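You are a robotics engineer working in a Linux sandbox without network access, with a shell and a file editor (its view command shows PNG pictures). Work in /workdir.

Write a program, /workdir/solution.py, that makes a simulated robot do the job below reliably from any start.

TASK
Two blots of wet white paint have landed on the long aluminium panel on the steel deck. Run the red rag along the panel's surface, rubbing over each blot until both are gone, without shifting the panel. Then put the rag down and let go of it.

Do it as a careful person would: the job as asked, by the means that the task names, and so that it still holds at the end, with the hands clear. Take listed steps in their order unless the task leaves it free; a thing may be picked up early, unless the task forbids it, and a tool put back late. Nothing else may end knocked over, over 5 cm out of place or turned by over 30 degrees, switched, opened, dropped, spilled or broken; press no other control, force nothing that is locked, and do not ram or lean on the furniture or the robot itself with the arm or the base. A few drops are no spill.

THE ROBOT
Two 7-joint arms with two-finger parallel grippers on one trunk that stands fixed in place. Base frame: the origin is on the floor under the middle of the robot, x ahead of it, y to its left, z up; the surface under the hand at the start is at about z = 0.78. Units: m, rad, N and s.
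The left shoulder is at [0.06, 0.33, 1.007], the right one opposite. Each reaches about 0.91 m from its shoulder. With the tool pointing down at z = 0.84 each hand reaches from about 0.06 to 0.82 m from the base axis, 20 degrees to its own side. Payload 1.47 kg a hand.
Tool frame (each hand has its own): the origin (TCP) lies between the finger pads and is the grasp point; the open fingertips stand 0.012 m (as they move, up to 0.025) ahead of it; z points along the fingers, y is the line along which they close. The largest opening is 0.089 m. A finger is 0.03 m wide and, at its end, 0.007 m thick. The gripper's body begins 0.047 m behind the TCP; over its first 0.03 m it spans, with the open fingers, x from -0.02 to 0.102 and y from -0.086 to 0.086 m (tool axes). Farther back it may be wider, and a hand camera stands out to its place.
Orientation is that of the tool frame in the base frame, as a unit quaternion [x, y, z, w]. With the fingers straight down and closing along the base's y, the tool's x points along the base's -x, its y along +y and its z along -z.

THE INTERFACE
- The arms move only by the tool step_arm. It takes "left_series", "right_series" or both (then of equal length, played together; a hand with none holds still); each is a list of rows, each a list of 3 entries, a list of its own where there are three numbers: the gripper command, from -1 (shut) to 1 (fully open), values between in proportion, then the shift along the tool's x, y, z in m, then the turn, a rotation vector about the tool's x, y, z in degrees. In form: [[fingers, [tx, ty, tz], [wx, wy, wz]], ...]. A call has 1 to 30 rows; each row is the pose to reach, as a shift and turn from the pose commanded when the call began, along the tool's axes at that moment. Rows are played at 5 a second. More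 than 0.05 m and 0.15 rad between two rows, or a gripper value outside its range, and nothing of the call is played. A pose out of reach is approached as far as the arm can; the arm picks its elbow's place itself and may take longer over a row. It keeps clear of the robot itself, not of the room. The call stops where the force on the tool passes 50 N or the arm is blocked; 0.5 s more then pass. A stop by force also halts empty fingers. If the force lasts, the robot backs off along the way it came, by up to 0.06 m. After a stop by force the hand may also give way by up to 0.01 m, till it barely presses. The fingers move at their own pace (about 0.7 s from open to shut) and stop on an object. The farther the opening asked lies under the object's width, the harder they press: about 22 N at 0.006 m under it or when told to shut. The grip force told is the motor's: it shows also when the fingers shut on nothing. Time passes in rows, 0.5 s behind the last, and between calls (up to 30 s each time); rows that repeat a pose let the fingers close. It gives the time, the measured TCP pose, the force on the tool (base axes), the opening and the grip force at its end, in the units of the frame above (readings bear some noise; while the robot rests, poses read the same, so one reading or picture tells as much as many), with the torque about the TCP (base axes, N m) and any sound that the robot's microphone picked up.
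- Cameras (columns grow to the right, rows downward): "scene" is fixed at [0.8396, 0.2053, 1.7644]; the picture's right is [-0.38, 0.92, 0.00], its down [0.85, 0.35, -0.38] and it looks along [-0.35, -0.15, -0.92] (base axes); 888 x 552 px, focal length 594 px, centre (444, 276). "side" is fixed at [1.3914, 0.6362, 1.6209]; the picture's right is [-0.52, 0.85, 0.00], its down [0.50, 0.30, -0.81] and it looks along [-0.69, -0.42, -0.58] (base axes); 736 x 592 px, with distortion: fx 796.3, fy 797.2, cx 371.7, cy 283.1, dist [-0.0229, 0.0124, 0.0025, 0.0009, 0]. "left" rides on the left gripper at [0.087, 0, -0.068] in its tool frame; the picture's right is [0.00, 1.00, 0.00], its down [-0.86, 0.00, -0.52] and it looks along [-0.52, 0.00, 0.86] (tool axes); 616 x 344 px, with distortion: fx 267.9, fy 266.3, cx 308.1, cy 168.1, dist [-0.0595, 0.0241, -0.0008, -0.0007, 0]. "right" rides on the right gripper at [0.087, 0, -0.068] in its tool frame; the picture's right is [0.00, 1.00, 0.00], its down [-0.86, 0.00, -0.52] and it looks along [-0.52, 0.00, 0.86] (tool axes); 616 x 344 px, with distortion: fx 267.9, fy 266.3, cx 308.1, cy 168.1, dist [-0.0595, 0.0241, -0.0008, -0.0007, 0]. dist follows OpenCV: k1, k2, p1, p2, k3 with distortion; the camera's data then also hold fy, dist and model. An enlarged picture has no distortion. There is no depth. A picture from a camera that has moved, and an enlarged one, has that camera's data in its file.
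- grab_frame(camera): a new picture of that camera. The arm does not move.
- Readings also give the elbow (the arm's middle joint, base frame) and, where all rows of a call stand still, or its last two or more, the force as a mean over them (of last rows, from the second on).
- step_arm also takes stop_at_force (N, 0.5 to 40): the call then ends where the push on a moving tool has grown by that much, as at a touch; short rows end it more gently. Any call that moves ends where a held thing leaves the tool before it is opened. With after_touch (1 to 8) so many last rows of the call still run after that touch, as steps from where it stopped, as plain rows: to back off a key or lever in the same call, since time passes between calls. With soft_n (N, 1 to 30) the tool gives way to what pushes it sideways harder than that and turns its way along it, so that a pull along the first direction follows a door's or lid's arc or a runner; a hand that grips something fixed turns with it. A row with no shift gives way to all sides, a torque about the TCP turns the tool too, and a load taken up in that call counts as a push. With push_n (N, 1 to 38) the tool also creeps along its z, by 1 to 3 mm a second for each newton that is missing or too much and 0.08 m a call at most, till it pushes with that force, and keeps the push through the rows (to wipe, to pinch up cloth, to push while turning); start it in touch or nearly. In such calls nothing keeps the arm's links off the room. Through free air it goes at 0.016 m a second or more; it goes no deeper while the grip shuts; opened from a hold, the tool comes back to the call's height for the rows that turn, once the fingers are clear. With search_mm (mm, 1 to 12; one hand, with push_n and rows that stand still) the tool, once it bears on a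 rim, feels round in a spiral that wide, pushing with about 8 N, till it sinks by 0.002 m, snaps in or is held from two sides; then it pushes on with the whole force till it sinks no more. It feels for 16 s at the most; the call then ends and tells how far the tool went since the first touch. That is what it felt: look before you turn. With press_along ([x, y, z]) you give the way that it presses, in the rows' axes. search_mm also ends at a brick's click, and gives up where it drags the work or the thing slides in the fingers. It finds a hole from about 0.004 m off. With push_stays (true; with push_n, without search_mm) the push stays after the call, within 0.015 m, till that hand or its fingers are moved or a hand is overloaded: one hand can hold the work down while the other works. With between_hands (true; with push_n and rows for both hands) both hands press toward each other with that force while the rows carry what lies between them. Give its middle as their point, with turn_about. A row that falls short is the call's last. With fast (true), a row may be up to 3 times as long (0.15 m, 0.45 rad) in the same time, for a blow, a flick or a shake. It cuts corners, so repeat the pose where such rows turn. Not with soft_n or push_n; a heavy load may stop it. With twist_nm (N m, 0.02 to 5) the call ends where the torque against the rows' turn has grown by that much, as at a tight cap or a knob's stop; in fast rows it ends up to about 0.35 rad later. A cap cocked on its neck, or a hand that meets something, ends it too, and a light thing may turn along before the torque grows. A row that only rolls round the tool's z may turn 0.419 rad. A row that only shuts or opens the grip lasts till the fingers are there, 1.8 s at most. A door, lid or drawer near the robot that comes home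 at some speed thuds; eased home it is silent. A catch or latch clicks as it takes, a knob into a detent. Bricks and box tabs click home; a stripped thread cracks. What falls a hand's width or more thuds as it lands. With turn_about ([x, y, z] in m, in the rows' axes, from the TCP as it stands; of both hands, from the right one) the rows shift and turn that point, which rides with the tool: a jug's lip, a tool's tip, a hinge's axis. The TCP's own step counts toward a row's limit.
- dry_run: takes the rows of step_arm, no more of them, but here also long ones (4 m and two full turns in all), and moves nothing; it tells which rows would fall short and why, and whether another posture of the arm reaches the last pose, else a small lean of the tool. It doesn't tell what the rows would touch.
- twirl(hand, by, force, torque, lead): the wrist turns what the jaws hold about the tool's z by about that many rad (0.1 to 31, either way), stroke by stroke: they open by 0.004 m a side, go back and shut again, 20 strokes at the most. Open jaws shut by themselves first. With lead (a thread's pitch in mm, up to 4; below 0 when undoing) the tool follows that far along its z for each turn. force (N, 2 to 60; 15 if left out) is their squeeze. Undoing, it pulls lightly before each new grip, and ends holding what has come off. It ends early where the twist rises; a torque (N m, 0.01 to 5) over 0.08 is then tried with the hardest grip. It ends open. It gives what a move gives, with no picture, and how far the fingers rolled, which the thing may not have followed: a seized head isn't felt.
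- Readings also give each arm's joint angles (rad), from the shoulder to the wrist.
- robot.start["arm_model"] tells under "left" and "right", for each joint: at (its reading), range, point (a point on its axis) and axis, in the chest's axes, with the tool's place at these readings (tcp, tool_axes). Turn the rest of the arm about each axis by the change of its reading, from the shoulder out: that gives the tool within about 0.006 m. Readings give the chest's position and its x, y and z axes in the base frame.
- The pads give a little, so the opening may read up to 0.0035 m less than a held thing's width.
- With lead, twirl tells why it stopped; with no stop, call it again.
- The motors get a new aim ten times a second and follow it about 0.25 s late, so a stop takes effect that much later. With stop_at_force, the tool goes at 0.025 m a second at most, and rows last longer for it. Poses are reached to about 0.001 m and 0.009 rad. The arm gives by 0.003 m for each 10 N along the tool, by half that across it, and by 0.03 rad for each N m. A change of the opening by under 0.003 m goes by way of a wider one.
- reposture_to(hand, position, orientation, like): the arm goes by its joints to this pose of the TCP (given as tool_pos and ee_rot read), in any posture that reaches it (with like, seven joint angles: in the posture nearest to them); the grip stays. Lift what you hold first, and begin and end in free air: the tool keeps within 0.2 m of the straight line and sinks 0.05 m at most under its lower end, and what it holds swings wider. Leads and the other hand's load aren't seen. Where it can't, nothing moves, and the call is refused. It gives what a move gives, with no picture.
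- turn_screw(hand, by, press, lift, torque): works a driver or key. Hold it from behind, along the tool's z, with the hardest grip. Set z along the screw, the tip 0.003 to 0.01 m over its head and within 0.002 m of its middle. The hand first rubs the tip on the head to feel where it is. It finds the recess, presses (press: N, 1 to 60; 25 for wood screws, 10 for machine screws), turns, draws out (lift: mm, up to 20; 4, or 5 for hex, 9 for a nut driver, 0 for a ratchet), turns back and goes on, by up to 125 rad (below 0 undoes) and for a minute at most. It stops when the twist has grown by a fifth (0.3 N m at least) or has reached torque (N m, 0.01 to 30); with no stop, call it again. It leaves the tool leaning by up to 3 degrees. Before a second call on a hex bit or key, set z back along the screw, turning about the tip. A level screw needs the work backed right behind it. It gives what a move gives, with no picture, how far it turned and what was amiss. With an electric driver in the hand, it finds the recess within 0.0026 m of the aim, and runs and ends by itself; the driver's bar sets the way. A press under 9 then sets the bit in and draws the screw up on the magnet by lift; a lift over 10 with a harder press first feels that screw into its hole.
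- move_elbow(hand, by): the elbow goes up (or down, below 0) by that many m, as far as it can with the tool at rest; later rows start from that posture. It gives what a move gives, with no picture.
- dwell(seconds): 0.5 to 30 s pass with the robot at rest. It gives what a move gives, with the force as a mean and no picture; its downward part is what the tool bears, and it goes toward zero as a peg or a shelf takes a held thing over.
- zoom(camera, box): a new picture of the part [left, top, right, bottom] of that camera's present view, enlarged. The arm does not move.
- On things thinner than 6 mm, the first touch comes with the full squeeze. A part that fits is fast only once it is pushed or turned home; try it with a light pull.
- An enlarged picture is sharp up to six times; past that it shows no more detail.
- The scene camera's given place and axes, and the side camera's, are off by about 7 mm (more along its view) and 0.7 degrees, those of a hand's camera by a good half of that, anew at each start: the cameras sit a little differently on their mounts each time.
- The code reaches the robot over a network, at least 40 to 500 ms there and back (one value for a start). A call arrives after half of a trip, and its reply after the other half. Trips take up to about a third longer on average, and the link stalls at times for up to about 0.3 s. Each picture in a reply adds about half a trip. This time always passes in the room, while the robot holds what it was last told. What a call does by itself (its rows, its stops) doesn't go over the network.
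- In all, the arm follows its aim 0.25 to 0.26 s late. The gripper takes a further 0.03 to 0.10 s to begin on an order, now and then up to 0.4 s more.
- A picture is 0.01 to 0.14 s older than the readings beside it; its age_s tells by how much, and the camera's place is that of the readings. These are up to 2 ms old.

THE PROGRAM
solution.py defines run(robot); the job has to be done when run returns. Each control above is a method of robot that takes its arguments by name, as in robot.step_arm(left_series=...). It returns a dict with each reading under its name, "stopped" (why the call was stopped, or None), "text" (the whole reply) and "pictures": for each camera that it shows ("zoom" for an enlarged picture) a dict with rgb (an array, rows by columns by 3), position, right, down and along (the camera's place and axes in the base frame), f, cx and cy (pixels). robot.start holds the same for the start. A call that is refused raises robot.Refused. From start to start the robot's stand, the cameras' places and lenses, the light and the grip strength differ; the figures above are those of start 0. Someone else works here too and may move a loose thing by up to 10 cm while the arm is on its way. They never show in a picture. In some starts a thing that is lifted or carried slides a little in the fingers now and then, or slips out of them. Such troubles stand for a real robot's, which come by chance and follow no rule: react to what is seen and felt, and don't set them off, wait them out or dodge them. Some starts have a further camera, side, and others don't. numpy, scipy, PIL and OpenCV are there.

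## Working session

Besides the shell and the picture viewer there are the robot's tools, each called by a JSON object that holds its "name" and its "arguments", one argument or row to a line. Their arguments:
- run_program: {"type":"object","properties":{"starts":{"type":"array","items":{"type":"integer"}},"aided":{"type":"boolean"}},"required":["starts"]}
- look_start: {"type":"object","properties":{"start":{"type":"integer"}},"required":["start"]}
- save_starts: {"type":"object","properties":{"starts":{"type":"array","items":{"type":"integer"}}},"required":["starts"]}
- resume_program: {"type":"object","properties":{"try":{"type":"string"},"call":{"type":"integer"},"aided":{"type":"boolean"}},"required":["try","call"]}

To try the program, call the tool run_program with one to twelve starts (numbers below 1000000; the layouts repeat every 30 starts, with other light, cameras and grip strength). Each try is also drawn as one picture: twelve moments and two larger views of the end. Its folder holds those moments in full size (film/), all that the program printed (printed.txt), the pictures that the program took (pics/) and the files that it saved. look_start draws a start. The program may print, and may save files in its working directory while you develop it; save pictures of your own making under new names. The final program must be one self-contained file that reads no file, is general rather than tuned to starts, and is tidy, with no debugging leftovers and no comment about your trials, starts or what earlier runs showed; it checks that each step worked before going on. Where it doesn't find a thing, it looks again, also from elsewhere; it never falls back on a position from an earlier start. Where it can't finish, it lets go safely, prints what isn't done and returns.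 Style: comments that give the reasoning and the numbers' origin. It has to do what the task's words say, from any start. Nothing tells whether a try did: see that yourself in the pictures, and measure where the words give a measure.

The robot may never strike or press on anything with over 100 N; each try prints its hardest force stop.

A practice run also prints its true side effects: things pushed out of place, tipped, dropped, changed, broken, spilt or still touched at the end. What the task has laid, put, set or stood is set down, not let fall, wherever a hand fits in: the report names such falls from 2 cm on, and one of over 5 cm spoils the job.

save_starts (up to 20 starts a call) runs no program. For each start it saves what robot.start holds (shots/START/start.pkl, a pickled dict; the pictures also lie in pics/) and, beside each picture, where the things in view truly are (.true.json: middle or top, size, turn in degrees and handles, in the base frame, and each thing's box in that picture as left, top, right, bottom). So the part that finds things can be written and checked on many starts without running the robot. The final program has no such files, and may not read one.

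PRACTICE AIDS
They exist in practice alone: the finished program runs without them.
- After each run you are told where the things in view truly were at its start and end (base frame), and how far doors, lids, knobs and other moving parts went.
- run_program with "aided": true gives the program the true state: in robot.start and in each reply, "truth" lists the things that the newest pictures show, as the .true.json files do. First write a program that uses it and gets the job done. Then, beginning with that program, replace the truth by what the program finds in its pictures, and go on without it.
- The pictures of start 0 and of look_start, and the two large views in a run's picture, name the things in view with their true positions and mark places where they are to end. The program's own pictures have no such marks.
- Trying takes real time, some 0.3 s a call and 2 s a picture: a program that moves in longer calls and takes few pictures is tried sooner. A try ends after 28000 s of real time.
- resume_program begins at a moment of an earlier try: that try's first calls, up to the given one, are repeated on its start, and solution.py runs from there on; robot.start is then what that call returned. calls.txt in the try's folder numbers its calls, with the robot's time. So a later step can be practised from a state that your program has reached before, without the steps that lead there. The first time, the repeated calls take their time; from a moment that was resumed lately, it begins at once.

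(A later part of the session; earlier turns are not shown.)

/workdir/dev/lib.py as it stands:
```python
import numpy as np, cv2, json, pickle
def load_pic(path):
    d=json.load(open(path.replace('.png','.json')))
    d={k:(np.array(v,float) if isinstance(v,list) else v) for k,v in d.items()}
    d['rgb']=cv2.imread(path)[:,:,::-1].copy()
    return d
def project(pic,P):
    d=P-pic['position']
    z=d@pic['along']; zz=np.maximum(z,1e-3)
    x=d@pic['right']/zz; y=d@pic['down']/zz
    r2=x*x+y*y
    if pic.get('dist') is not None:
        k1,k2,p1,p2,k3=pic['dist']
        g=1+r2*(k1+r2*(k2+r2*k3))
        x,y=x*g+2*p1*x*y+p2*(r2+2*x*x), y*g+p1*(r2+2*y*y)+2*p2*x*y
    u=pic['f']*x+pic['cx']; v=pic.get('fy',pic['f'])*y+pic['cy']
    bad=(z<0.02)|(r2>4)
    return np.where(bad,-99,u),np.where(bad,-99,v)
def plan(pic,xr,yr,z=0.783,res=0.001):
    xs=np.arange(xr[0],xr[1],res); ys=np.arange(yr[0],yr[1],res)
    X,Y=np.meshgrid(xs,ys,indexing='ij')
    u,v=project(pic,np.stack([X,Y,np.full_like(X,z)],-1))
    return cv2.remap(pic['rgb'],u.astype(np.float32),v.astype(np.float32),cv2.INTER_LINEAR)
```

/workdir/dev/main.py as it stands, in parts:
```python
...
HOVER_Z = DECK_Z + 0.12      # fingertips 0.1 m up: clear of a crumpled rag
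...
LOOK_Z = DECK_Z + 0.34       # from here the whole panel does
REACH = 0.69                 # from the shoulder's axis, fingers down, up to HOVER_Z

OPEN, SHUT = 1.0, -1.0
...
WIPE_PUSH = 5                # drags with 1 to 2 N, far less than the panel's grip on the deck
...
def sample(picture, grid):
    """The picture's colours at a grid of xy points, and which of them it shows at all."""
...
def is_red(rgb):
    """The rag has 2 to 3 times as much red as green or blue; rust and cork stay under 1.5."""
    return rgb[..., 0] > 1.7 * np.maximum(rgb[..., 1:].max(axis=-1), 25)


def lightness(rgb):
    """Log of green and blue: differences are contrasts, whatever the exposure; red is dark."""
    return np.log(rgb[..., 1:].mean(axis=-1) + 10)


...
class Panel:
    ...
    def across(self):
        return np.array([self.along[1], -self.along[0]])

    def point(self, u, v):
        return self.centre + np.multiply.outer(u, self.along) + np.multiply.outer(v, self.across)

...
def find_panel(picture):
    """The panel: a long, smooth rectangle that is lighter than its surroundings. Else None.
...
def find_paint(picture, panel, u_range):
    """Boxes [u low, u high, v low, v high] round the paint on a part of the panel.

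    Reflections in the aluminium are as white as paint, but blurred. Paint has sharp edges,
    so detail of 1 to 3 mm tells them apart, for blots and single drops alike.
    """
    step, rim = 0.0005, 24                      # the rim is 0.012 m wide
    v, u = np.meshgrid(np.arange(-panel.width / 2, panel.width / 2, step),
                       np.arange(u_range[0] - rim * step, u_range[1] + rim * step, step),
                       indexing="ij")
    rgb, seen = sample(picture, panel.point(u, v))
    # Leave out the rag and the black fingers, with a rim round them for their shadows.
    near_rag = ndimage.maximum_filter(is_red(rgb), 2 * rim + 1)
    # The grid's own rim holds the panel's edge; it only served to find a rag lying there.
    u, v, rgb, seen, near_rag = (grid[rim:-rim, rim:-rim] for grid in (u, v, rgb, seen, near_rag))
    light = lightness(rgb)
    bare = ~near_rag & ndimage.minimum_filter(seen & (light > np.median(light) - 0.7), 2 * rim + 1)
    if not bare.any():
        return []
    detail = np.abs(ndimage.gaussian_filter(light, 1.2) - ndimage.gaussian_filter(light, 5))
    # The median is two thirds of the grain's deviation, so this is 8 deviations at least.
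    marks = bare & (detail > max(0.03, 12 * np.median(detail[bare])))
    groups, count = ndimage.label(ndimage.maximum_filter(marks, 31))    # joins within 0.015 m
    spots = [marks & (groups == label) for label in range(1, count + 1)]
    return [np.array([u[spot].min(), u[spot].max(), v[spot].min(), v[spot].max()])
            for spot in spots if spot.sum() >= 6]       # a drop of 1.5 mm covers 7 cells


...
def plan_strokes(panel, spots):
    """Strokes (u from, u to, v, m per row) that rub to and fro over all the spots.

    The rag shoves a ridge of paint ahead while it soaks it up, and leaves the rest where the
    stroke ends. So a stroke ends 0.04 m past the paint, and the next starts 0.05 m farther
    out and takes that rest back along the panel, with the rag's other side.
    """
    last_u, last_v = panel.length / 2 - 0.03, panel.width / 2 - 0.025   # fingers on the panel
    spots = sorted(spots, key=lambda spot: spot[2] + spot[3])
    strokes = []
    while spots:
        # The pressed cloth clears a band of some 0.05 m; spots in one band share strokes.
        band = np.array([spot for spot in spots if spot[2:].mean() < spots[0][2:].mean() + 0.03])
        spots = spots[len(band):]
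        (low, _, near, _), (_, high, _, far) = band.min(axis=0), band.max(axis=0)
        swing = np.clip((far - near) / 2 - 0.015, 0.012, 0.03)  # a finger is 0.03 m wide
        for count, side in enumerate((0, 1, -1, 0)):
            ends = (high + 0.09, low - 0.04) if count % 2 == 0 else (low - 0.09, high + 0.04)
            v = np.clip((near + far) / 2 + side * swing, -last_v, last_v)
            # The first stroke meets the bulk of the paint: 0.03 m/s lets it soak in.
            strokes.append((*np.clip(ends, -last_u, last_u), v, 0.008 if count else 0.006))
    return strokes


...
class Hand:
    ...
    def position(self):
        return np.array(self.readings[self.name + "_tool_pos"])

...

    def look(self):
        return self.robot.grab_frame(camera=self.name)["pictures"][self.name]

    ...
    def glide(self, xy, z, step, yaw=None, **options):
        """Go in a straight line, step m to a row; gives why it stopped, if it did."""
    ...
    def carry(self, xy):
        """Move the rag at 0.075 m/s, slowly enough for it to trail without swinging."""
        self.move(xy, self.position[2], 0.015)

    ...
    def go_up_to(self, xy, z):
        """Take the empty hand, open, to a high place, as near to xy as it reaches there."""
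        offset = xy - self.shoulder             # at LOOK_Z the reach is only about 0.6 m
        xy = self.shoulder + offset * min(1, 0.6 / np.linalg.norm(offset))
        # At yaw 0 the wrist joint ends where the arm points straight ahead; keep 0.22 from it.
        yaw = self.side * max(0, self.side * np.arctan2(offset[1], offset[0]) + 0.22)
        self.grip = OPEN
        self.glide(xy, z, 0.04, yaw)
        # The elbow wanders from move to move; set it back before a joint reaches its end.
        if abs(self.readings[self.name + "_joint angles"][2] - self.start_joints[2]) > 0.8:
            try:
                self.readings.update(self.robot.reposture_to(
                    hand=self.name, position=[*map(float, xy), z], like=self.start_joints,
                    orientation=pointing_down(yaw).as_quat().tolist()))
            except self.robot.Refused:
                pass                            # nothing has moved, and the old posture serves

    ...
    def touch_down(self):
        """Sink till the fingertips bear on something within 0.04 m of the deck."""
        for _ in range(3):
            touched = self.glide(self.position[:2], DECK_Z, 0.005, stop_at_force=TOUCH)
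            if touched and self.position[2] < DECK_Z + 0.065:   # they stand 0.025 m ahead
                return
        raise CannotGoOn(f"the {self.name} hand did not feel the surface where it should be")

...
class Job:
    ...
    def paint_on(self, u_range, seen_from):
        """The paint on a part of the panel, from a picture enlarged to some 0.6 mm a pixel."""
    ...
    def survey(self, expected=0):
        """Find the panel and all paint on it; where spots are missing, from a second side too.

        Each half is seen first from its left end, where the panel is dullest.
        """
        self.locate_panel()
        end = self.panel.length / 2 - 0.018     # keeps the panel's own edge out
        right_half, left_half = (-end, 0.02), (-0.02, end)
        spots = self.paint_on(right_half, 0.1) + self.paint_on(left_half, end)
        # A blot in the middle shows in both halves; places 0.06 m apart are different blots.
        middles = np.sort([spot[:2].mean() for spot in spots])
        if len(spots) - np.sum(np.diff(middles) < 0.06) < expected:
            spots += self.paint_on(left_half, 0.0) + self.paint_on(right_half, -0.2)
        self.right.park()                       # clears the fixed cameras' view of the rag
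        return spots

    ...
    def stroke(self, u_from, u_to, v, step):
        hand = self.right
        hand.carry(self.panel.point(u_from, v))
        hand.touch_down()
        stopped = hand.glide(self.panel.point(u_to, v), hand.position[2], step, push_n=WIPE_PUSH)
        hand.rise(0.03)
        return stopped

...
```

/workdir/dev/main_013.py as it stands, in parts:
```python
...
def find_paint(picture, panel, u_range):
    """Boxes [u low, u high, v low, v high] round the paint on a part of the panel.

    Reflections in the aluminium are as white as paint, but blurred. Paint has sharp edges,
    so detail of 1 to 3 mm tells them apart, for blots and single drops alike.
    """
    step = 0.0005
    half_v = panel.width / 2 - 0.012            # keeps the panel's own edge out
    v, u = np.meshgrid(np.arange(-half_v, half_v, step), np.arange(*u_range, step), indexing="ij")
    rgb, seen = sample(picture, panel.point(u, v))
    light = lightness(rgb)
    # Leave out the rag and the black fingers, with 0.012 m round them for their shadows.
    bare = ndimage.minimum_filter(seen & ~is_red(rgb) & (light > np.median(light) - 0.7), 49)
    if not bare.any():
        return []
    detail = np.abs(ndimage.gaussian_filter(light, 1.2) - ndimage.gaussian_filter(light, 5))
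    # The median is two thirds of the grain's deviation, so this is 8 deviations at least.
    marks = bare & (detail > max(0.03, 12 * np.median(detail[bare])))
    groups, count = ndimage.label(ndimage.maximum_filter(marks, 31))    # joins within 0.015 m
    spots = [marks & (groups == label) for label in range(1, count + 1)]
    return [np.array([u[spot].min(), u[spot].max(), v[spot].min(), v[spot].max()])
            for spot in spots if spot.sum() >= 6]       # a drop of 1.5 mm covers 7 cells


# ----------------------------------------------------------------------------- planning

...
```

View /workdir/v.png

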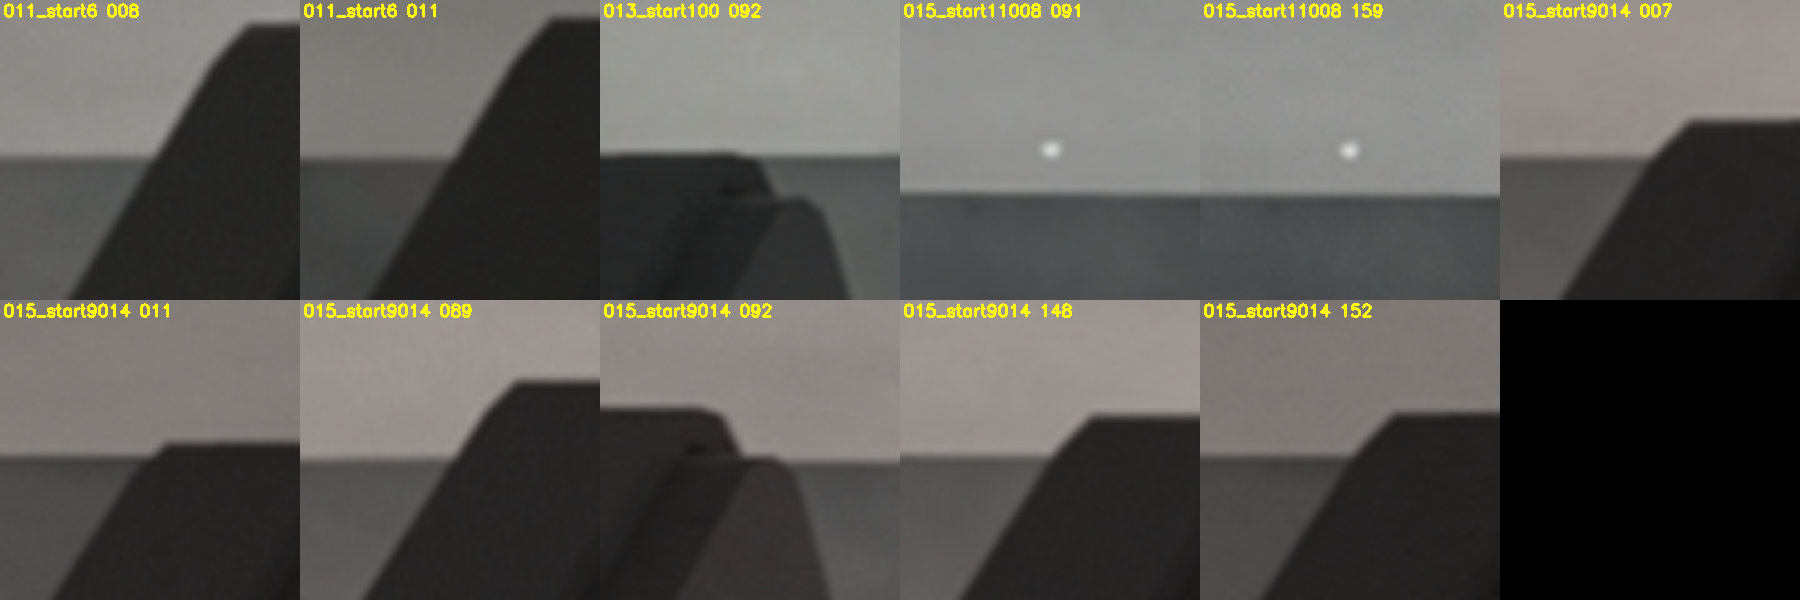

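```bash
cd /workdir && cp dev/main.py dev/main_015.py && python3 - <<'EOF'
p='dev/main.py'
s=open(p).read()
def rep(a,b):
    global s
    assert s.count(a)==1,(a,s.count(a))
    s=s.replace(a,b)
a=s[s.index("    step, rim = 0.0005, 24"):s.index("    groups, count = ndimage.label(ndimage.maximum_filter(marks, 31))")]
b='''    step = 0.0005
    half_v = panel.width / 2
    v, u = np.meshgrid(np.arange(-half_v, half_v, step), np.arange(*u_range, step), indexing="ij")
    rgb, seen = sample(picture, panel.point(u, v))
    light = lightness(rgb)
    fine = ndimage.gaussian_filter(light, 1.2)
    shown = seen & ~is_red(rgb)
    # The panel's edge, the rag and the black fingers make detail too: keep 0.012 m from them.
    bare = ndimage.minimum_filter(shown & (light > np.median(light) - 0.7), 49, mode="constant")
    if not bare.any():
        return []
    detail = np.abs(fine - ndimage.gaussian_filter(light, 5))
    # The median is two thirds of the grain's deviation, so this is 8 deviations at least.
    limit = max(0.03, 12 * np.median(detail[bare]))
    # Nearer to an edge a drop still shows: unlike the edge, it is lighter than what lies
    # 0.004 m to both sides of it, along the panel as well as across.
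    peak = np.minimum(ndimage.white_tophat(fine, (1, 17)), ndimage.white_tophat(fine, (17, 1)))
    marks = (bare & (detail > limit)) | (ndimage.minimum_filter(shown, 13) & (peak > 3 * limit))
'''
s=s.replace(a,b)
rep('''        end = self.panel.length / 2 - 0.018     # keeps the panel's own edge out
        right_half, left_half = (-end, 0.02), (-0.02, end)
        spots = self.paint_on(right_half, 0.1) + self.paint_on(left_half, end)
''','''        end = self.panel.length / 2 - 0.006     # less the error in the ends' places
        right_half, left_half = (-end, 0.03), (-0.03, end)
        spots = self.paint_on(right_half, 0.1) + self.paint_on(left_half, end - 0.012)
''')
open(p,'w').write(s)
EOF
awk 'length>100' dev/main.py | wc -l
cat > dev/t7.py <<'EOF'
import sys,glob,os
sys.path.insert(0,'dev')
import numpy as np
from dataclasses import replace
import main as new, main_015 as old
from lib import load_pic
from multiprocessing import Pool
def one(d):
    out=[]; n=0
    files=sorted(glob.glob(d+'/pics/*.png')); P=None; k=0
    for f in files:
        if f.endswith('_right.png') and not os.path.basename(f).startswith('000'):
            p=load_pic(f)
            if p['position'][2]>1.17:
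                Q=new.find_panel(p)
                if Q is not None and Q.whole: P=Q
        if f.endswith('_zoom.png') and P is not None:
            z=load_pic(f); end=P.length/2-0.018; e2=P.length/2-0.006
            ur,ur2=((-end,0.02),(-e2,0.03)) if k%2==0 else ((-0.02,end),(-0.03,e2)); k+=1
            a=np.round(np.array(old.find_paint(z,P,ur))*1000).astype(int).tolist()
            n+=1
            for du,dv in ((0,0),(0.003,0.003),(-0.003,-0.003)):
                P2=replace(P,centre=P.point(du,dv))
                b=[x+np.array([du,du,dv,dv]) for x in new.find_paint(z,P2,ur2)]
                b=np.round(np.array(b)*1000).astype(int).tolist()
                same=len(a)==len(b) and all(any(np.abs(np.array(x)-y).max()<=8 for y in a) for x in b)
                if not same: out.append(f'{d} {os.path.basename(f)} shift {du} {a} -> {b}')
    return n,out
with Pool(4) as pool: R=pool.map(one,sys.argv[1:])
for n,o in R:
    for l in o: print(l)
print(sum(n for n,o in R),'zooms')
EOF
python3 dev/t7.py runs/008* runs/009* runs/01*
```

```text
0
runs/009_start20 012_zoom.png shift 0.003 [[145, 211, -27, 26], [-20, -14, -17, 16]] -> [[145, 211, -27, 26], [-26, -14, -11, 5]]
runs/009_start21 011_zoom.png shift -0.003 [[145, 212, -27, 27]] -> [[145, 212, -27, 27], [-31, -19, -16, 15]]
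runs/009_start23 011_zoom.png shift -0.003 [[145, 213, -30, 26]] -> [[145, 213, -30, 26], [-32, -20, -12, 4]]
runs/009_start23 090_zoom.png shift 0 [[-226, -211, -27, -2], [-184, -180, 35, 40]] -> [[26, 27, -47, -46], [-226, -211, -27, -2], [-184, -180, 35, 40]]
runs/009_start23 090_zoom.png shift 0.003 [[-226, -211, -27, -2], [-184, -180, 35, 40]] -> [[26, 27, -47, -46], [-226, -211, -27, -2], [-184, -180, 35, 40]]
runs/009_start23 090_zoom.png shift -0.003 [[-226, -211, -27, -2], [-184, -180, 35, 40]] -> [[26, 27, -48, -46], [-226, -211, -27, -2], [-184, -180, 35, 40]]
runs/010_start10 013_zoom.png shift -0.003 [[144, 211, -27, 28]] -> [[144, 211, -27, 28], [-31, -19, -14, 15]]
runs/010_start10 076_zoom.png shift 0 [[144, 213, -26, 28]] -> [[144, 213, -26, 28], [-30, -30, 4, 5]]
runs/010_start10 076_zoom.png shift -0.003 [[144, 213, -26, 28]] -> [[144, 213, -26, 28], [-30, -19, -14, 16]]
runs/010_start10 107_zoom.png shift -0.003 [[144, 211, -26, 28]] -> [[144, 211, -26, 28], [-31, -19, -14, 15]]
runs/010_start4 011_zoom.png shift -0.003 [[143, 212, -29, 26]] -> [[143, 212, -29, 26], [-32, -20, -14, 11]]
runs/011_start24 011_zoom.png shift 0.003 [[144, 212, -27, 26], [-20, -15, -16, 16]] -> [[144, 212, -27, 26], [-26, -15, -5, 5]]
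runs/011_start25 011_zoom.png shift 0.003 [[145, 211, -27, 26], [-20, -15, -16, 16]] -> [[145, 211, -27, 26], [-27, -15, -3, 5]]
runs/011_start4 011_zoom.png shift -0.003 [[143, 213, -29, 26]] -> [[143, 213, -29, 26], [-30, -19, -17, 15]]
runs/011_start6 011_zoom.png shift 0.003 [[145, 211, -26, 27], [-20, -17, -14, 14]] -> [[145, 211, -26, 27]]
runs/012_start26 011_zoom.png shift -0.003 [[144, 212, -28, 26]] -> [[144, 212, -28, 26], [-32, -20, -15, 12]]
runs/012_start28 011_zoom.png shift 0.003 [[145, 211, -26, 27], [-20, -16, -14, 17]] -> [[145, 211, -26, 27]]
runs/012_start29 011_zoom.png shift -0.003 [[143, 212, -30, 27]] -> [[143, 212, -30, 27], [-32, -19, -15, 13]]
runs/012_start4 011_zoom.png shift -0.003 [[143, 212, -29, 26]] -> [[143, 212, -29, 26], [-32, -19, -15, 12]]
runs/012_start6 011_zoom.png shift 0.003 [[145, 211, -26, 27], [-20, -19, -10, 14]] -> [[145, 211, -26, 27]]
runs/013_start100 012_zoom.png shift 0.003 [[146, 215, -26, 27], [-20, -15, -16, 17]] -> [[146, 215, -26, 27], [-27, -15, -4, 6]]
runs/013_start102 011_zoom.png shift 0.003 [[146, 212, -29, 26], [-20, -16, -16, 15]] -> [[146, 212, -29, 26]]
runs/014_start1031 011_zoom.png shift -0.003 [[144, 212, -28, 27]] -> [[144, 212, -28, 27], [-32, -20, -13, 13]]
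runs/014_start1031 093_zoom.png shift -0.003 [] -> [[-33, -32, 67, 70]]
runs/014_start2042 012_zoom.png shift 0 [[145, 211, -26, 27]] -> [[145, 211, -26, 27], [-30, -30, 4, 6]]
runs/014_start2042 012_zoom.png shift -0.003 [[145, 211, -26, 27]] -> [[145, 211, -26, 27], [-30, -18, -14, 17]]
runs/014_start3053 011_zoom.png shift 0 [[145, 211, -30, 25], [-20, -19, -10, 7]] -> [[145, 211, -30, 25], [-29, -17, -13, 6]]
runs/014_start3053 011_zoom.png shift 0.003 [[145, 211, -30, 25], [-20, -19, -10, 7]] -> [[145, 211, -30, 25]]
runs/014_start3053 011_zoom.png shift -0.003 [[145, 211, -30, 25], [-20, -19, -10, 7]] -> [[145, 211, -30, 25], [-21, -17, -20, 15]]
runs/014_start4064 011_zoom.png shift 0 [[145, 212, -26, 28], [-20, -19, -7, 1]] -> [[145, 212, -26, 28], [-30, -18, -5, 6]]
runs/014_start4064 011_zoom.png shift 0.003 [[145, 212, -26, 28], [-20, -19, -7, 1]] -> [[145, 212, -26, 28]]
runs/014_start4064 011_zoom.png shift -0.003 [[145, 212, -26, 28], [-20, -19, -7, 1]] -> [[145, 212, -26, 28], [-21, -18, -17, 18]]
runs/014_start5075 011_zoom.png shift -0.003 [[144, 211, -26, 28]] -> [[144, 211, -26, 28], [-31, -19, -13, 15]]
runs/014_start6086 011_zoom.png shift 0 [[145, 214, -30, 26], [-20, -19, -11, 8]] -> [[145, 214, -30, 26], [-29, -17, -13, 11]]
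runs/014_start6086 011_zoom.png shift 0.003 [[145, 214, -30, 26], [-20, -19, -11, 8]] -> [[145, 214, -30, 26]]
runs/014_start6086 011_zoom.png shift -0.003 [[145, 214, -30, 26], [-20, -19, -11, 8]] -> [[145, 214, -30, 26], [-21, -17, -20, 16]]
runs/014_start6086 095_zoom.png shift 0 [[34, 39, 40, 45]] -> [[34, 39, 40, 45], [-29, -26, 57, 59]]
runs/014_start6086 095_zoom.png shift 0.003 [[34, 39, 40, 45]] -> [[34, 39, 40, 45], [-27, -26, 57, 58]]
runs/014_start6086 095_zoom.png shift -0.003 [[34, 39, 40, 45]] -> [[34, 39, 40, 45], [-29, -26, 57, 59]]
runs/015_start11008 011_zoom.png shift 0 [[143, 209, -28, 26]] -> [[143, 209, -28, 26], [-30, -18, -5, 4]]
runs/015_start11008 011_zoom.png shift -0.003 [[143, 209, -28, 26]] -> [[143, 209, -28, 26], [-30, -18, -18, 15]]
runs/015_start11008 091_zoom.png shift 0 [[-175, -164, 27, 63], [-141, -138, 40, 43]] -> [[-175, -164, 27, 63], [-141, -138, 40, 43], [-62, -59, 86, 89]]
runs/015_start11008 091_zoom.png shift 0.003 [[-175, -164, 27, 63], [-141, -138, 40, 43]] -> [[-175, -164, 27, 63], [-141, -138, 40, 43], [-62, -59, 86, 89]]
runs/015_start11008 091_zoom.png shift -0.003 [[-175, -164, 27, 63], [-141, -138, 40, 43]] -> [[-175, -164, 27, 63], [-141, -138, 40, 43], [-62, -59, 86, 89]]
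runs/015_start11008 159_zoom.png shift 0 [] -> [[-63, -60, 85, 88]]
runs/015_start11008 159_zoom.png shift 0.003 [] -> [[-63, -60, 85, 88]]
runs/015_start11008 159_zoom.png shift -0.003 [] -> [[-63, -60, 85, 88]]
runs/015_start12013 011_zoom.png shift 0.003 [[146, 212, -29, 26], [-20, -16, -16, 15]] -> [[146, 212, -29, 26]]
runs/015_start7002 011_zoom.png shift 0.003 [[147, 213, -26, 27], [-20, -15, -16, 17]] -> [[147, 213, -26, 27], [-27, -15, -9, 6]]
runs/015_start8007 011_zoom.png shift 0 [[144, 211, -28, 27]] -> [[144, 211, -28, 27], [-30, -29, 3, 5]]
runs/015_start8007 011_zoom.png shift -0.003 [[144, 211, -28, 27]] -> [[144, 211, -28, 27], [-30, -18, -18, 16]]
runs/015_start8007 088_zoom.png shift 0 [[-164, -140, 19, 42]] -> [[-164, -140, 19, 42], [27, 30, 31, 38]]
runs/015_start8007 088_zoom.png shift 0.003 [[-164, -140, 19, 42]] -> [[-164, -140, 19, 42], [27, 29, 31, 38]]
runs/015_start9014 011_zoom.png shift 0.003 [[145, 214, -30, 25], [-20, -16, -16, 14]] -> [[145, 214, -30, 25]]
198 zooms
```

```bash
cd /workdir && python3 dev/t6.py runs/009_start23 runs/014_start1031 runs/014_start6086 runs/015_start8007 | grep -v "_0[01][0-9]_zoom" ; python3 - <<'EOF'
p='dev/main.py'
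s=open(p).read()
def rep(a,b):
    global s
    assert s.count(a)==1,(a,s.count(a))
    s=s.replace(a,b)
rep('''    last_u, last_v = panel.length / 2 - 0.03, panel.width / 2 - 0.025   # fingers on the panel
''','''    # The shut fingers cover 0.02 m along the panel and 0.03 m across it. They come down well
    # inside its ends, where they cannot catch on one, and go on till flush with an edge.
    last_u, last_v = panel.length / 2 - np.array([0.03, 0.01]), panel.width / 2 - 0.015
''')
rep('''        swing = np.clip((far - near) / 2 - 0.015, 0.012, 0.03)  # a finger is 0.03 m wide
''','''        swing = np.clip((far - near) / 2 - 0.015, 0.012, 0.03)  # fingers flush with the band
''')
rep('''    def look(self):
''','''    def nearest_to(self, xy, reach):
        """xy, drawn in toward the shoulder if it lies farther from there than reach."""
        offset = xy - self.shoulder
        return self.shoulder + offset * min(1, reach / np.linalg.norm(offset))

    def look(self):
''')
rep('''        offset = xy - self.shoulder             # at LOOK_Z the reach is only about 0.6 m
        xy = self.shoulder + offset * min(1, 0.6 / np.linalg.norm(offset))
''','''        xy = self.nearest_to(xy, HIGH_REACH)
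        offset = xy - self.shoulder
''')
rep('''REACH = 0.69                 # from the shoulder's axis, fingers down, up to HOVER_Z
''','''LOW_REACH = 0.71             # from the shoulder's axis, fingers down: as given for z = 0.84
REACH = 0.69                 # the same up to HOVER_Z
HIGH_REACH = 0.6             # and up to LOOK_Z
''')
rep('''        hand.carry(self.panel.point(u_from, v))
        hand.touch_down()
        stopped = hand.glide(self.panel.point(u_to, v), hand.position[2], step, push_n=WIPE_PUSH)
''','''        start, end = (hand.nearest_to(self.panel.point(u, v), LOW_REACH) for u in (u_from, u_to))
        hand.carry(start)
        hand.touch_down()
        stopped = hand.glide(end, hand.position[2], step, push_n=WIPE_PUSH)
''')
open(p,'w').write(s)
EOF
awk 'length>100' dev/main.py | wc -l; python3 -m py_compile dev/main.py; cat dev/log.py; tail -5 runs/015_start11008/calls.txt
```

```text
009_start23 008_zoom.png [[-86, -24, -29, 28]]
009_start23 011_zoom.png [[145, 213, -30, 26]]
009_start23 090_zoom.png [[-226, -211, -27, -2], [-184, -180, 35, 40]]
009_start23 093_zoom.png [[19, 24, -49, -45]]
009_start23 179_zoom.png []
009_start23 183_zoom.png []
014_start1031 007_zoom.png [[-87, -24, -30, 28]]
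014_start1031 011_zoom.png [[144, 212, -28, 27]]
014_start1031 090_zoom.png [[-189, -170, 20, 68], [-34, -30, 68, 72]]
014_start1031 093_zoom.png []
014_start1031 146_zoom.png []
014_start1031 149_zoom.png []
014_start6086 008_zoom.png [[-86, -25, -30, 27]]
014_start6086 011_zoom.png [[145, 214, -30, 26]]
014_start6086 092_zoom.png [[-29, -26, 58, 61], [-61, -58, 60, 64]]
014_start6086 095_zoom.png [[34, 39, 40, 45]]
014_start6086 160_zoom.png []
014_start6086 163_zoom.png []
015_start8007 008_zoom.png [[-84, -25, -29, 27]]
015_start8007 011_zoom.png [[144, 211, -28, 27]]
015_start8007 088_zoom.png [[-164, -140, 19, 42]]
015_start8007 091_zoom.png [[24, 31, 28, 39]]
015_start8007 144_zoom.png []
015_start8007 147_zoom.png []
0


# ---- development wrapper ----
class _Log:
    def __init__(s, robot):
        s._r = robot; s.start = robot.start; s.Refused = robot.Refused; s.n = 0
    def __getattr__(s, name):
        f = getattr(s._r, name)
        def call(**kw):
            r = f(**kw); s.n += 1
            if name == 'step_arm':
                h = 'left' if 'left_series' in kw else 'right'
                o = {k: v for k, v in kw.items() if 'series' not in k}
                print(f"#{s.n} t={r['time']} {h[0]} n={len(kw[h+'_series'])} {o} p={r[h+'_tool_pos']} Fz={r[h+'_force'][2]} w={r[h+'_width']} ff={r[h+'_finger_force']} ez={r[h+'_elbow'][2]:.2f} j3={r[h+'_joint angles'][2]:.1f} j7={r[h+'_joint angles'][6]:.1f} {str(r['stopped'] or '')[:18] if 'stop_at_force' in kw else r['stopped'] or ''} {[l for l in r['text'].split(chr(10)) if not l.startswith(('time','left_','right_','chest','left joints','right joints','stopped'))] or ''}")
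            else:
                print(f"#{s.n} {name} {str(kw)[:70]}")
            return r
        return call
_run = run
def run(robot):
    _run(_Log(robot))
132 304.2 s reposture_to
133 304.4 s grab_frame
134 304.7 s zoom
135 307.0 s step_arm
136 307.2 s grab_frame
```

View /workdir/v.png

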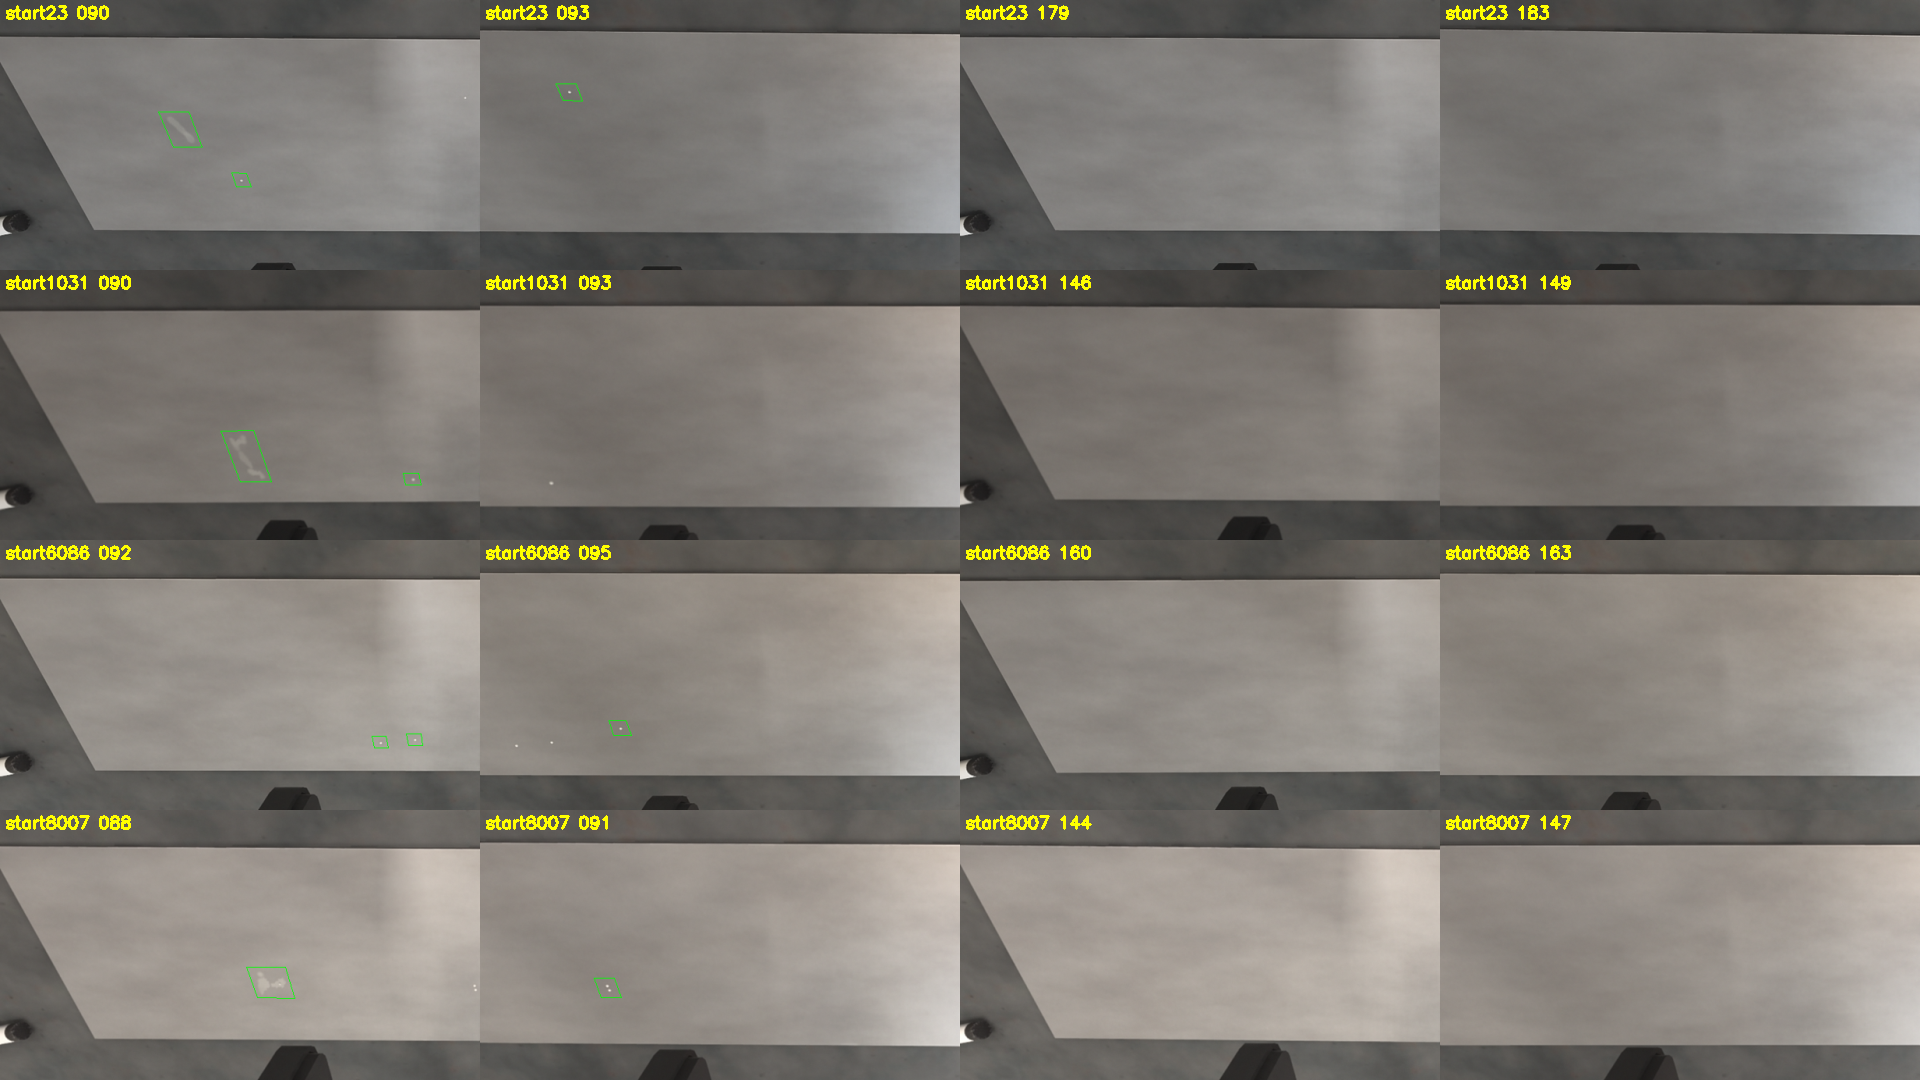

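```bash
cd /workdir && cat > dev/corners.py <<'EOF'


# ---- development: extra spots at the corners in the first round ----
_plan, _calls = plan_strokes, []
def plan_strokes(panel, spots):
    print("spots", np.round(np.array(spots) * 1000).tolist())
    strokes = _plan(panel, spots)
    if not _calls:
        for su, sv in ((1, 1), (1, -1), (-1, 1)):
            u, v = su * (panel.length / 2 - 0.01), sv * (panel.width / 2 - 0.005)
            strokes += _plan(panel, [np.array([u, u, v, v])])[:2]
    _calls.append(1)
    print("strokes", np.round(np.array(strokes) * 1000).tolist())
    return strokes
EOF
cat dev/main.py dev/log.py dev/corners.py > solution.py
```

```text
(no output)
```

{"name": "resume_program", "arguments": {
  "try": "015_start11008",
  "call": 136
}}

```text
start 11008: the program ran to its end; ended at 496 s after 101 calls; force stops 0; side effects: none; picture: runs/016_start11008/film.png
truly, at the start (base frame, m): rag middle [0.702, 0.178, 0.783]; aluminium sheet middle [0.62, -0.3, 0.781], turned 0.0 degrees; steel test plate middle [0.5, 0.35, 0.783], turned -87.0 degrees; steel test plate middle [0.5, 0.495, 0.783], turned -94.0 degrees
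truly, at the end (base frame, m): rag middle [0.51, 0.169, 0.796]; steel test plate middle [0.5, 0.495, 0.783], turned -94.0 degrees; steel test plate middle [0.5, 0.35, 0.783], turned -87.0 degrees; aluminium sheet middle [0.62, -0.3, 0.781], turned 0.0 degrees; small offcut middle [0.501, 0.65, 0.787], turned -40.0 degrees; scrap tin middle [0.5, 0.67, 0.802], turned -88.0 degrees; small offcut middle [0.461, 0.691, 0.787], turned -90.0 degrees; small offcut middle [0.543, 0.689, 0.787], turned 10.0 degrees
truly, parts that move: near left strap turns from 0 (shut) to 50 (open) degrees: 0 at the start, 0 to 0 on the way, 0 at the end; degreaser spray bottle trigger turns from 0 (shut) to 20 (open) degrees: -0 at the start, -0 to -0 on the way, -0 at the end; near right strap turns from 0 (shut) to 50 (open) degrees: -0 at the start, -0 to -0 on the way, -0 at the end
{} p=[0.5394, 0.0322, 0.849] Fz=-0.4 w=0.0122 ff=23.0 ez=1.23 j3=-0.3 j7=0.5  
#76 t=447.9 r n=22 {} p=[0.6257, -0.2867, 0.8511] Fz=-0.3 w=0.0122 ff=22.9 ez=1.25 j3=-0.4 j7=-0.1  
#77 t=451.9 r n=17 {} p=[0.6996, -0.5284, 0.8475] Fz=0.2 w=0.0122 ff=23.1 ez=1.16 j3=-0.4 j7=-0.4  
#78 t=454.0 r n=14 {'stop_at_force': 3} p=[0.6986, -0.5304, 0.8246] Fz=0.9 w=0.0122 ff=22.5 ez=1.16 j3=-0.4 j7=-0.5 stopped in row 7 ( 
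#79 t=457.7 r n=15 {'push_n': 5} p=[0.6973, -0.6196, 0.822] Fz=5.1 w=0.0122 ff=23.3 ez=1.11 j3=-0.4 j7=-0.6  
#80 t=459.2 r n=3 {} p=[0.6966, -0.6199, 0.8487] Fz=-0.7 w=0.0122 ff=22.9 ez=1.11 j3=-0.4 j7=-0.5  
#81 t=460.2 r n=2 {} p=[0.696, -0.6009, 0.8488] Fz=-0.1 w=0.0122 ff=23.0 ez=1.13 j3=-0.4 j7=-0.5  
#82 t=462.4 r n=14 {'stop_at_force': 3} p=[0.6982, -0.6012, 0.8231] Fz=2.7 w=0.0122 ff=22.9 ez=1.12 j3=-0.4 j7=-0.5 stopped in row 7 ( 
#83 t=463.6 r n=3 {'push_n': 5} p=[0.6959, -0.5814, 0.8218] Fz=3.5 w=0.0122 ff=23.0 ez=1.14 j3=-0.4 j7=-0.5  
#84 t=464.9 r n=3 {} p=[0.6957, -0.58, 0.8498] Fz=-1.1 w=0.0122 ff=23.3 ez=1.14 j3=-0.4 j7=-0.5  
#85 t=470.0 r n=22 {} p=[0.6258, -0.2628, 0.85] Fz=0.0 w=0.0122 ff=23.1 ez=1.24 j3=-0.3 j7=-0.0  
#86 t=475.0 r n=22 {} p=[0.5544, 0.0593, 0.8504] Fz=-0.3 w=0.0122 ff=23.1 ez=1.21 j3=-0.2 j7=0.6  
#87 t=477.3 r n=8 {} p=[0.5288, 0.1727, 0.8515] Fz=0.2 w=0.0122 ff=23.2 ez=1.15 j3=-0.2 j7=0.8  
#88 t=479.7 r n=15 {'stop_at_force': 3} p=[0.5289, 0.1714, 0.8232] Fz=2.2 w=0.0119 ff=22.8 ez=1.14 j3=-0.2 j7=0.8 stopped in row 8 ( 
#89 t=481.2 r n=2 {} p=[0.5286, 0.1704, 0.8237] Fz=-0.3 w=0.0579 ff=0.1 ez=1.14 j3=-0.2 j7=0.8  
#90 t=482.7 r n=4 {} p=[0.5278, 0.1701, 0.8998] Fz=-0.3 w=0.0579 ff=0.0 ez=1.15 j3=-0.2 j7=0.8  
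#91 t=487.8 r n=22 {} p=[0.4609, -0.1501, 1.0935] Fz=-0.8 w=0.089 ff=0.0 ez=1.30 j3=-0.1 j7=-2.3  
#92 t=489.1 r n=3 {} p=[0.4537, -0.1924, 1.1178] Fz=0.7 w=0.089 ff=0.0 ez=1.30 j3=-0.1 j7=-2.8  
#93 grab_frame {'camera': 'right'}
#94 t=490.3 r n=1 {} p=[0.4524, -0.1936, 1.1202] Fz=0.2 w=0.089 ff=0.1 ez=1.30 j3=-0.1 j7=-2.8  
#95 grab_frame {'camera': 'right'}
#96 zoom {'camera': 'right', 'box': [45, 117, 278, 218]}
#97 t=493.0 r n=6 {} p=[0.4543, 0.0226, 1.1192] Fz=0.0 w=0.089 ff=0.0 ez=1.28 j3=0.1 j7=-2.4  
#98 grab_frame {'camera': 'right'}
#99 zoom {'camera': 'right', 'box': [92, 114, 322, 216]}
#100 t=495.8 r n=7 {} p=[0.418, -0.2208, 1.121] Fz=0.1 w=0.089 ff=0.1 ez=1.30 j3=-0.2 j7=-2.8  
#101 grab_frame {'camera': 'scene'}
Done: no paint is left to be seen, and the rag lies beside the panel.
```

```bash
cd /workdir && cp dev/main.py solution.py && grep -n "^spots\|^strokes\|push_n" runs/016_start11008/printed.txt | cut -c1-330; python3 dev/judge.py runs/016*; python3 - <<'EOF'
import cv2,glob,numpy as np
zs=sorted(glob.glob('/workdir/runs/016_start11008/pics/*_zoom.png')); print(zs)
ims=[cv2.imread(f) for f in zs[:2]+zs[-2:]]
for im,f in zip(ims,zs[:2]+zs[-2:]): cv2.putText(im,f.split('/')[-1],(5,18),0,0.55,(0,255,255),2)
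cv2.imwrite('/workdir/v.png',np.vstack([np.hstack(ims[:2]),np.hstack(ims[2:])]))
EOF
```

```text
17:spots [[-67.0, -64.0, 69.0, 72.0], [-64.0, -62.0, 75.0, 78.0]]
18:strokes [[28.0, -107.0, 73.0, 6.0], [-157.0, -22.0, 81.0, 8.0], [28.0, -107.0, 61.0, 8.0], [-157.0, -22.0, 73.0, 8.0], [306.0, 286.0, 81.0, 6.0], [236.0, 326.0, 81.0, 8.0], [306.0, 286.0, -81.0, 6.0], [236.0, 326.0, -79.0, 8.0], [-236.0, -326.0, 81.0, 6.0], [-306.0, -286.0, 81.0, 8.0]]
26:#24 t=330.0 l n=7 {'push_n': 6} p=[0.5953, 0.1525, 0.8145] Fz=5.6 w=0.0126 ff=23.9 ez=1.24 j3=-0.4 j7=-2.6  
41:#39 t=361.3 r n=7 {'push_n': 6} p=[0.5529, 0.1158, 0.8139] Fz=5.7 w=0.0127 ff=22.4 ez=1.15 j3=-0.5 j7=0.5  
47:#45 t=378.2 r n=22 {'push_n': 5} p=[0.6892, -0.3949, 0.8229] Fz=4.2 w=0.0123 ff=23.1 ez=1.18 j3=-0.6 j7=-0.4  
48:#46 t=379.1 r n=1 {'push_n': 5} p=[0.6885, -0.4013, 0.8239] Fz=3.6 w=0.0123 ff=23.0 ez=1.18 j3=-0.6 j7=-0.4  
52:#50 t=388.8 r n=18 {'push_n': 5} p=[0.6983, -0.317, 0.8229] Fz=4.8 w=0.0122 ff=22.8 ez=1.18 j3=-0.5 j7=-0.2  
56:#54 t=398.1 r n=18 {'push_n': 5} p=[0.6772, -0.4013, 0.8217] Fz=5.1 w=0.0122 ff=22.4 ez=1.19 j3=-0.5 j7=-0.3  
60:#58 t=407.4 r n=18 {'push_n': 5} p=[0.6899, -0.3161, 0.8228] Fz=5.0 w=0.0122 ff=23.0 ez=1.19 j3=-0.5 j7=-0.2  
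64:#62 t=417.3 r n=3 {'push_n': 5} p=[0.6941, -0.0117, 0.8234] Fz=2.6 w=0.0122 ff=22.7 ez=1.09 j3=-0.3 j7=0.4  
68:#66 t=425.3 r n=11 {'push_n': 5} p=[0.6781, 0.0193, 0.8225] Fz=5.3 w=0.0121 ff=22.9 ez=1.10 j3=-0.3 j7=0.4  
72:#70 t=433.0 r n=4 {'push_n': 5} p=[0.5363, -0.0073, 0.8231] Fz=3.9 w=0.0122 ff=22.8 ez=1.23 j3=-0.3 j7=0.5  
76:#74 t=441.2 r n=12 {'push_n': 5} p=[0.5407, 0.0315, 0.822] Fz=5.2 w=0.0122 ff=23.2 ez=1.22 j3=-0.3 j7=0.5  
81:#79 t=457.7 r n=15 {'push_n': 5} p=[0.6973, -0.6196, 0.822] Fz=5.1 w=0.0122 ff=23.3 ez=1.11 j3=-0.4 j7=-0.6  
85:#83 t=463.6 r n=3 {'push_n': 5} p=[0.6959, -0.5814, 0.8218] Fz=3.5 w=0.0122 ff=23.0 ez=1.14 j3=-0.4 j7=-0.5  
016_start11008 | edges moved: left +0.00mm(n=55), right +0.00mm(n=16), far +0.00mm(n=137), near +0.00mm(n=215) | zooms 6 | Done: no paint is left to be seen, and the rag lies beside t
['/workdir/runs/016_start11008/pics/175_zoom.png', '/workdir/runs/016_start11008/pics/178_zoom.png', '/workdir/runs/016_start11008/pics/181_zoom.png', '/workdir/runs/016_start11008/pics/184_zoom.png', '/workdir/runs/016_start11008/pics/272_zoom.png', '/workdir/runs/016_start11008/pics/275_zoom.png']
```

View /workdir/v.png

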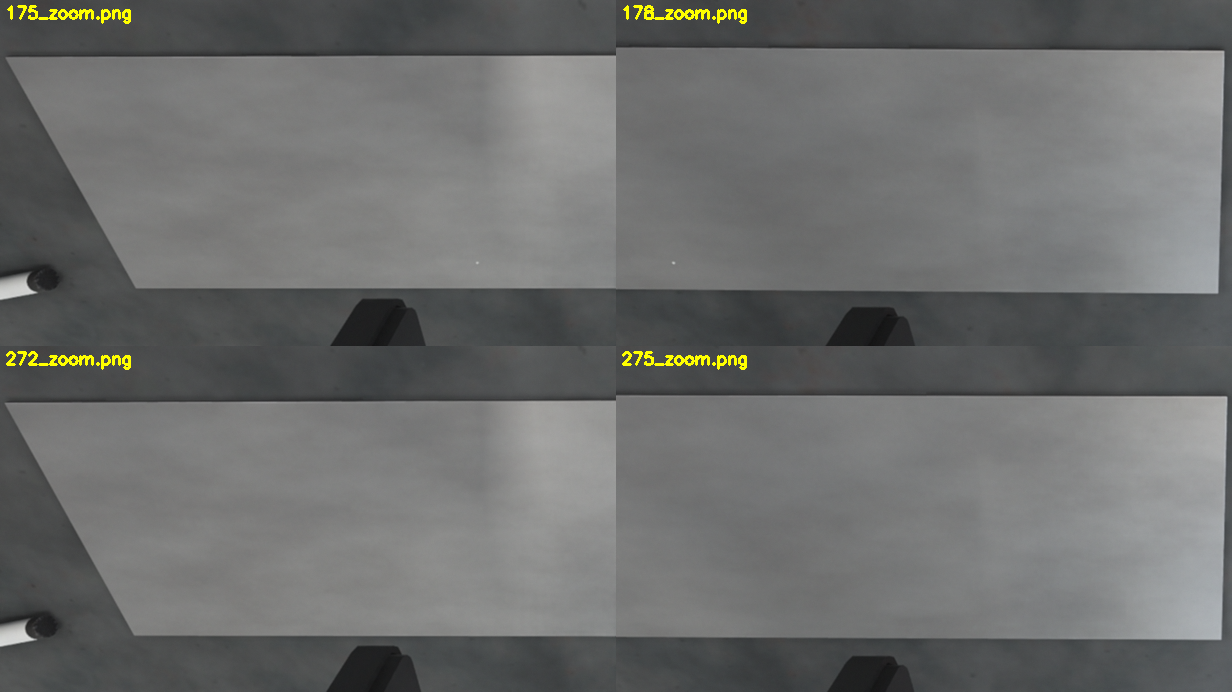

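```bash
cd /workdir && md5sum solution.py dev/main.py && grep -c "_Log\|development" solution.py; sed -n '/^def find_paint/,/^# ---.*moving/p' solution.py
```

```text
17020aff8ea9b9e2f950f0bdb30938e0  solution.py
17020aff8ea9b9e2f950f0bdb30938e0  dev/main.py
0
def find_paint(picture, panel, u_range):
    """Boxes [u low, u high, v low, v high] round the paint on a part of the panel.

    Reflections in the aluminium are as white as paint, but blurred. Paint has sharp edges,
    so detail of 1 to 3 mm tells them apart, for blots and single drops alike.
    """
    step = 0.0005
    half_v = panel.width / 2
    v, u = np.meshgrid(np.arange(-half_v, half_v, step), np.arange(*u_range, step), indexing="ij")
    rgb, seen = sample(picture, panel.point(u, v))
    light = lightness(rgb)
    fine = ndimage.gaussian_filter(light, 1.2)
    shown = seen & ~is_red(rgb)
    # The panel's edge, the rag and the black fingers make detail too: keep 0.012 m from them.
    bare = ndimage.minimum_filter(shown & (light > np.median(light) - 0.7), 49, mode="constant")
    if not bare.any():
        return []
    detail = np.abs(fine - ndimage.gaussian_filter(light, 5))
    # The median is two thirds of the grain's deviation, so this is 8 deviations at least.
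    limit = max(0.03, 12 * np.median(detail[bare]))
    # Nearer to an edge a drop still shows: unlike the edge, it is lighter than what lies
    # 0.004 m to both sides of it, along the panel as well as across.
    peak = np.minimum(ndimage.white_tophat(fine, (1, 17)), ndimage.white_tophat(fine, (17, 1)))
    marks = (bare & (detail > limit)) | (ndimage.minimum_filter(shown, 13) & (peak > 3 * limit))
    groups, count = ndimage.label(ndimage.maximum_filter(marks, 31))    # joins within 0.015 m
    spots = [marks & (groups == label) for label in range(1, count + 1)]
    return [np.array([u[spot].min(), u[spot].max(), v[spot].min(), v[spot].max()])
            for spot in spots if spot.sum() >= 6]       # a drop of 1.5 mm covers 7 cells


# ----------------------------------------------------------------------------- planning

def plan_strokes(panel, spots):
    """Strokes (u from, u to, v, m per row) that rub to and fro over all the spots.

    The rag shoves a ridge of paint ahead while it soaks it up, and leaves the rest where the
    stroke ends. So a stroke ends 0.04 m past the paint, and the next starts 0.05 m farther
    out and takes that rest back along the panel, with the rag's other side.
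    """
    # The shut fingers cover 0.02 m along the panel and 0.03 m across it. They come down well
    # inside its ends, where they cannot catch on one, and go on till flush with an edge.
    last_u, last_v = panel.length / 2 - np.array([0.03, 0.01]), panel.width / 2 - 0.015
    spots = sorted(spots, key=lambda spot: spot[2] + spot[3])
    strokes = []
    while spots:
        # The pressed cloth clears a band of some 0.05 m; spots in one band share strokes.
        band = np.array([spot for spot in spots if spot[2:].mean() < spots[0][2:].mean() + 0.03])
        spots = spots[len(band):]
        (low, _, near, _), (_, high, _, far) = band.min(axis=0), band.max(axis=0)
        swing = np.clip((far - near) / 2 - 0.015, 0.012, 0.03)  # fingers flush with the band
        for count, side in enumerate((0, 1, -1, 0)):
            ends = (high + 0.09, low - 0.04) if count % 2 == 0 else (low - 0.09, high + 0.04)
            v = np.clip((near + far) / 2 + side * swing, -last_v, last_v)
            # The first stroke meets the bulk of the paint: 0.03 m/s lets it soak in.
            strokes.append((*np.clip(ends, -last_u, last_u), v, 0.008 if count else 0.006))
    return strokes


# ------------------------------------------------------------------------------- moving
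```

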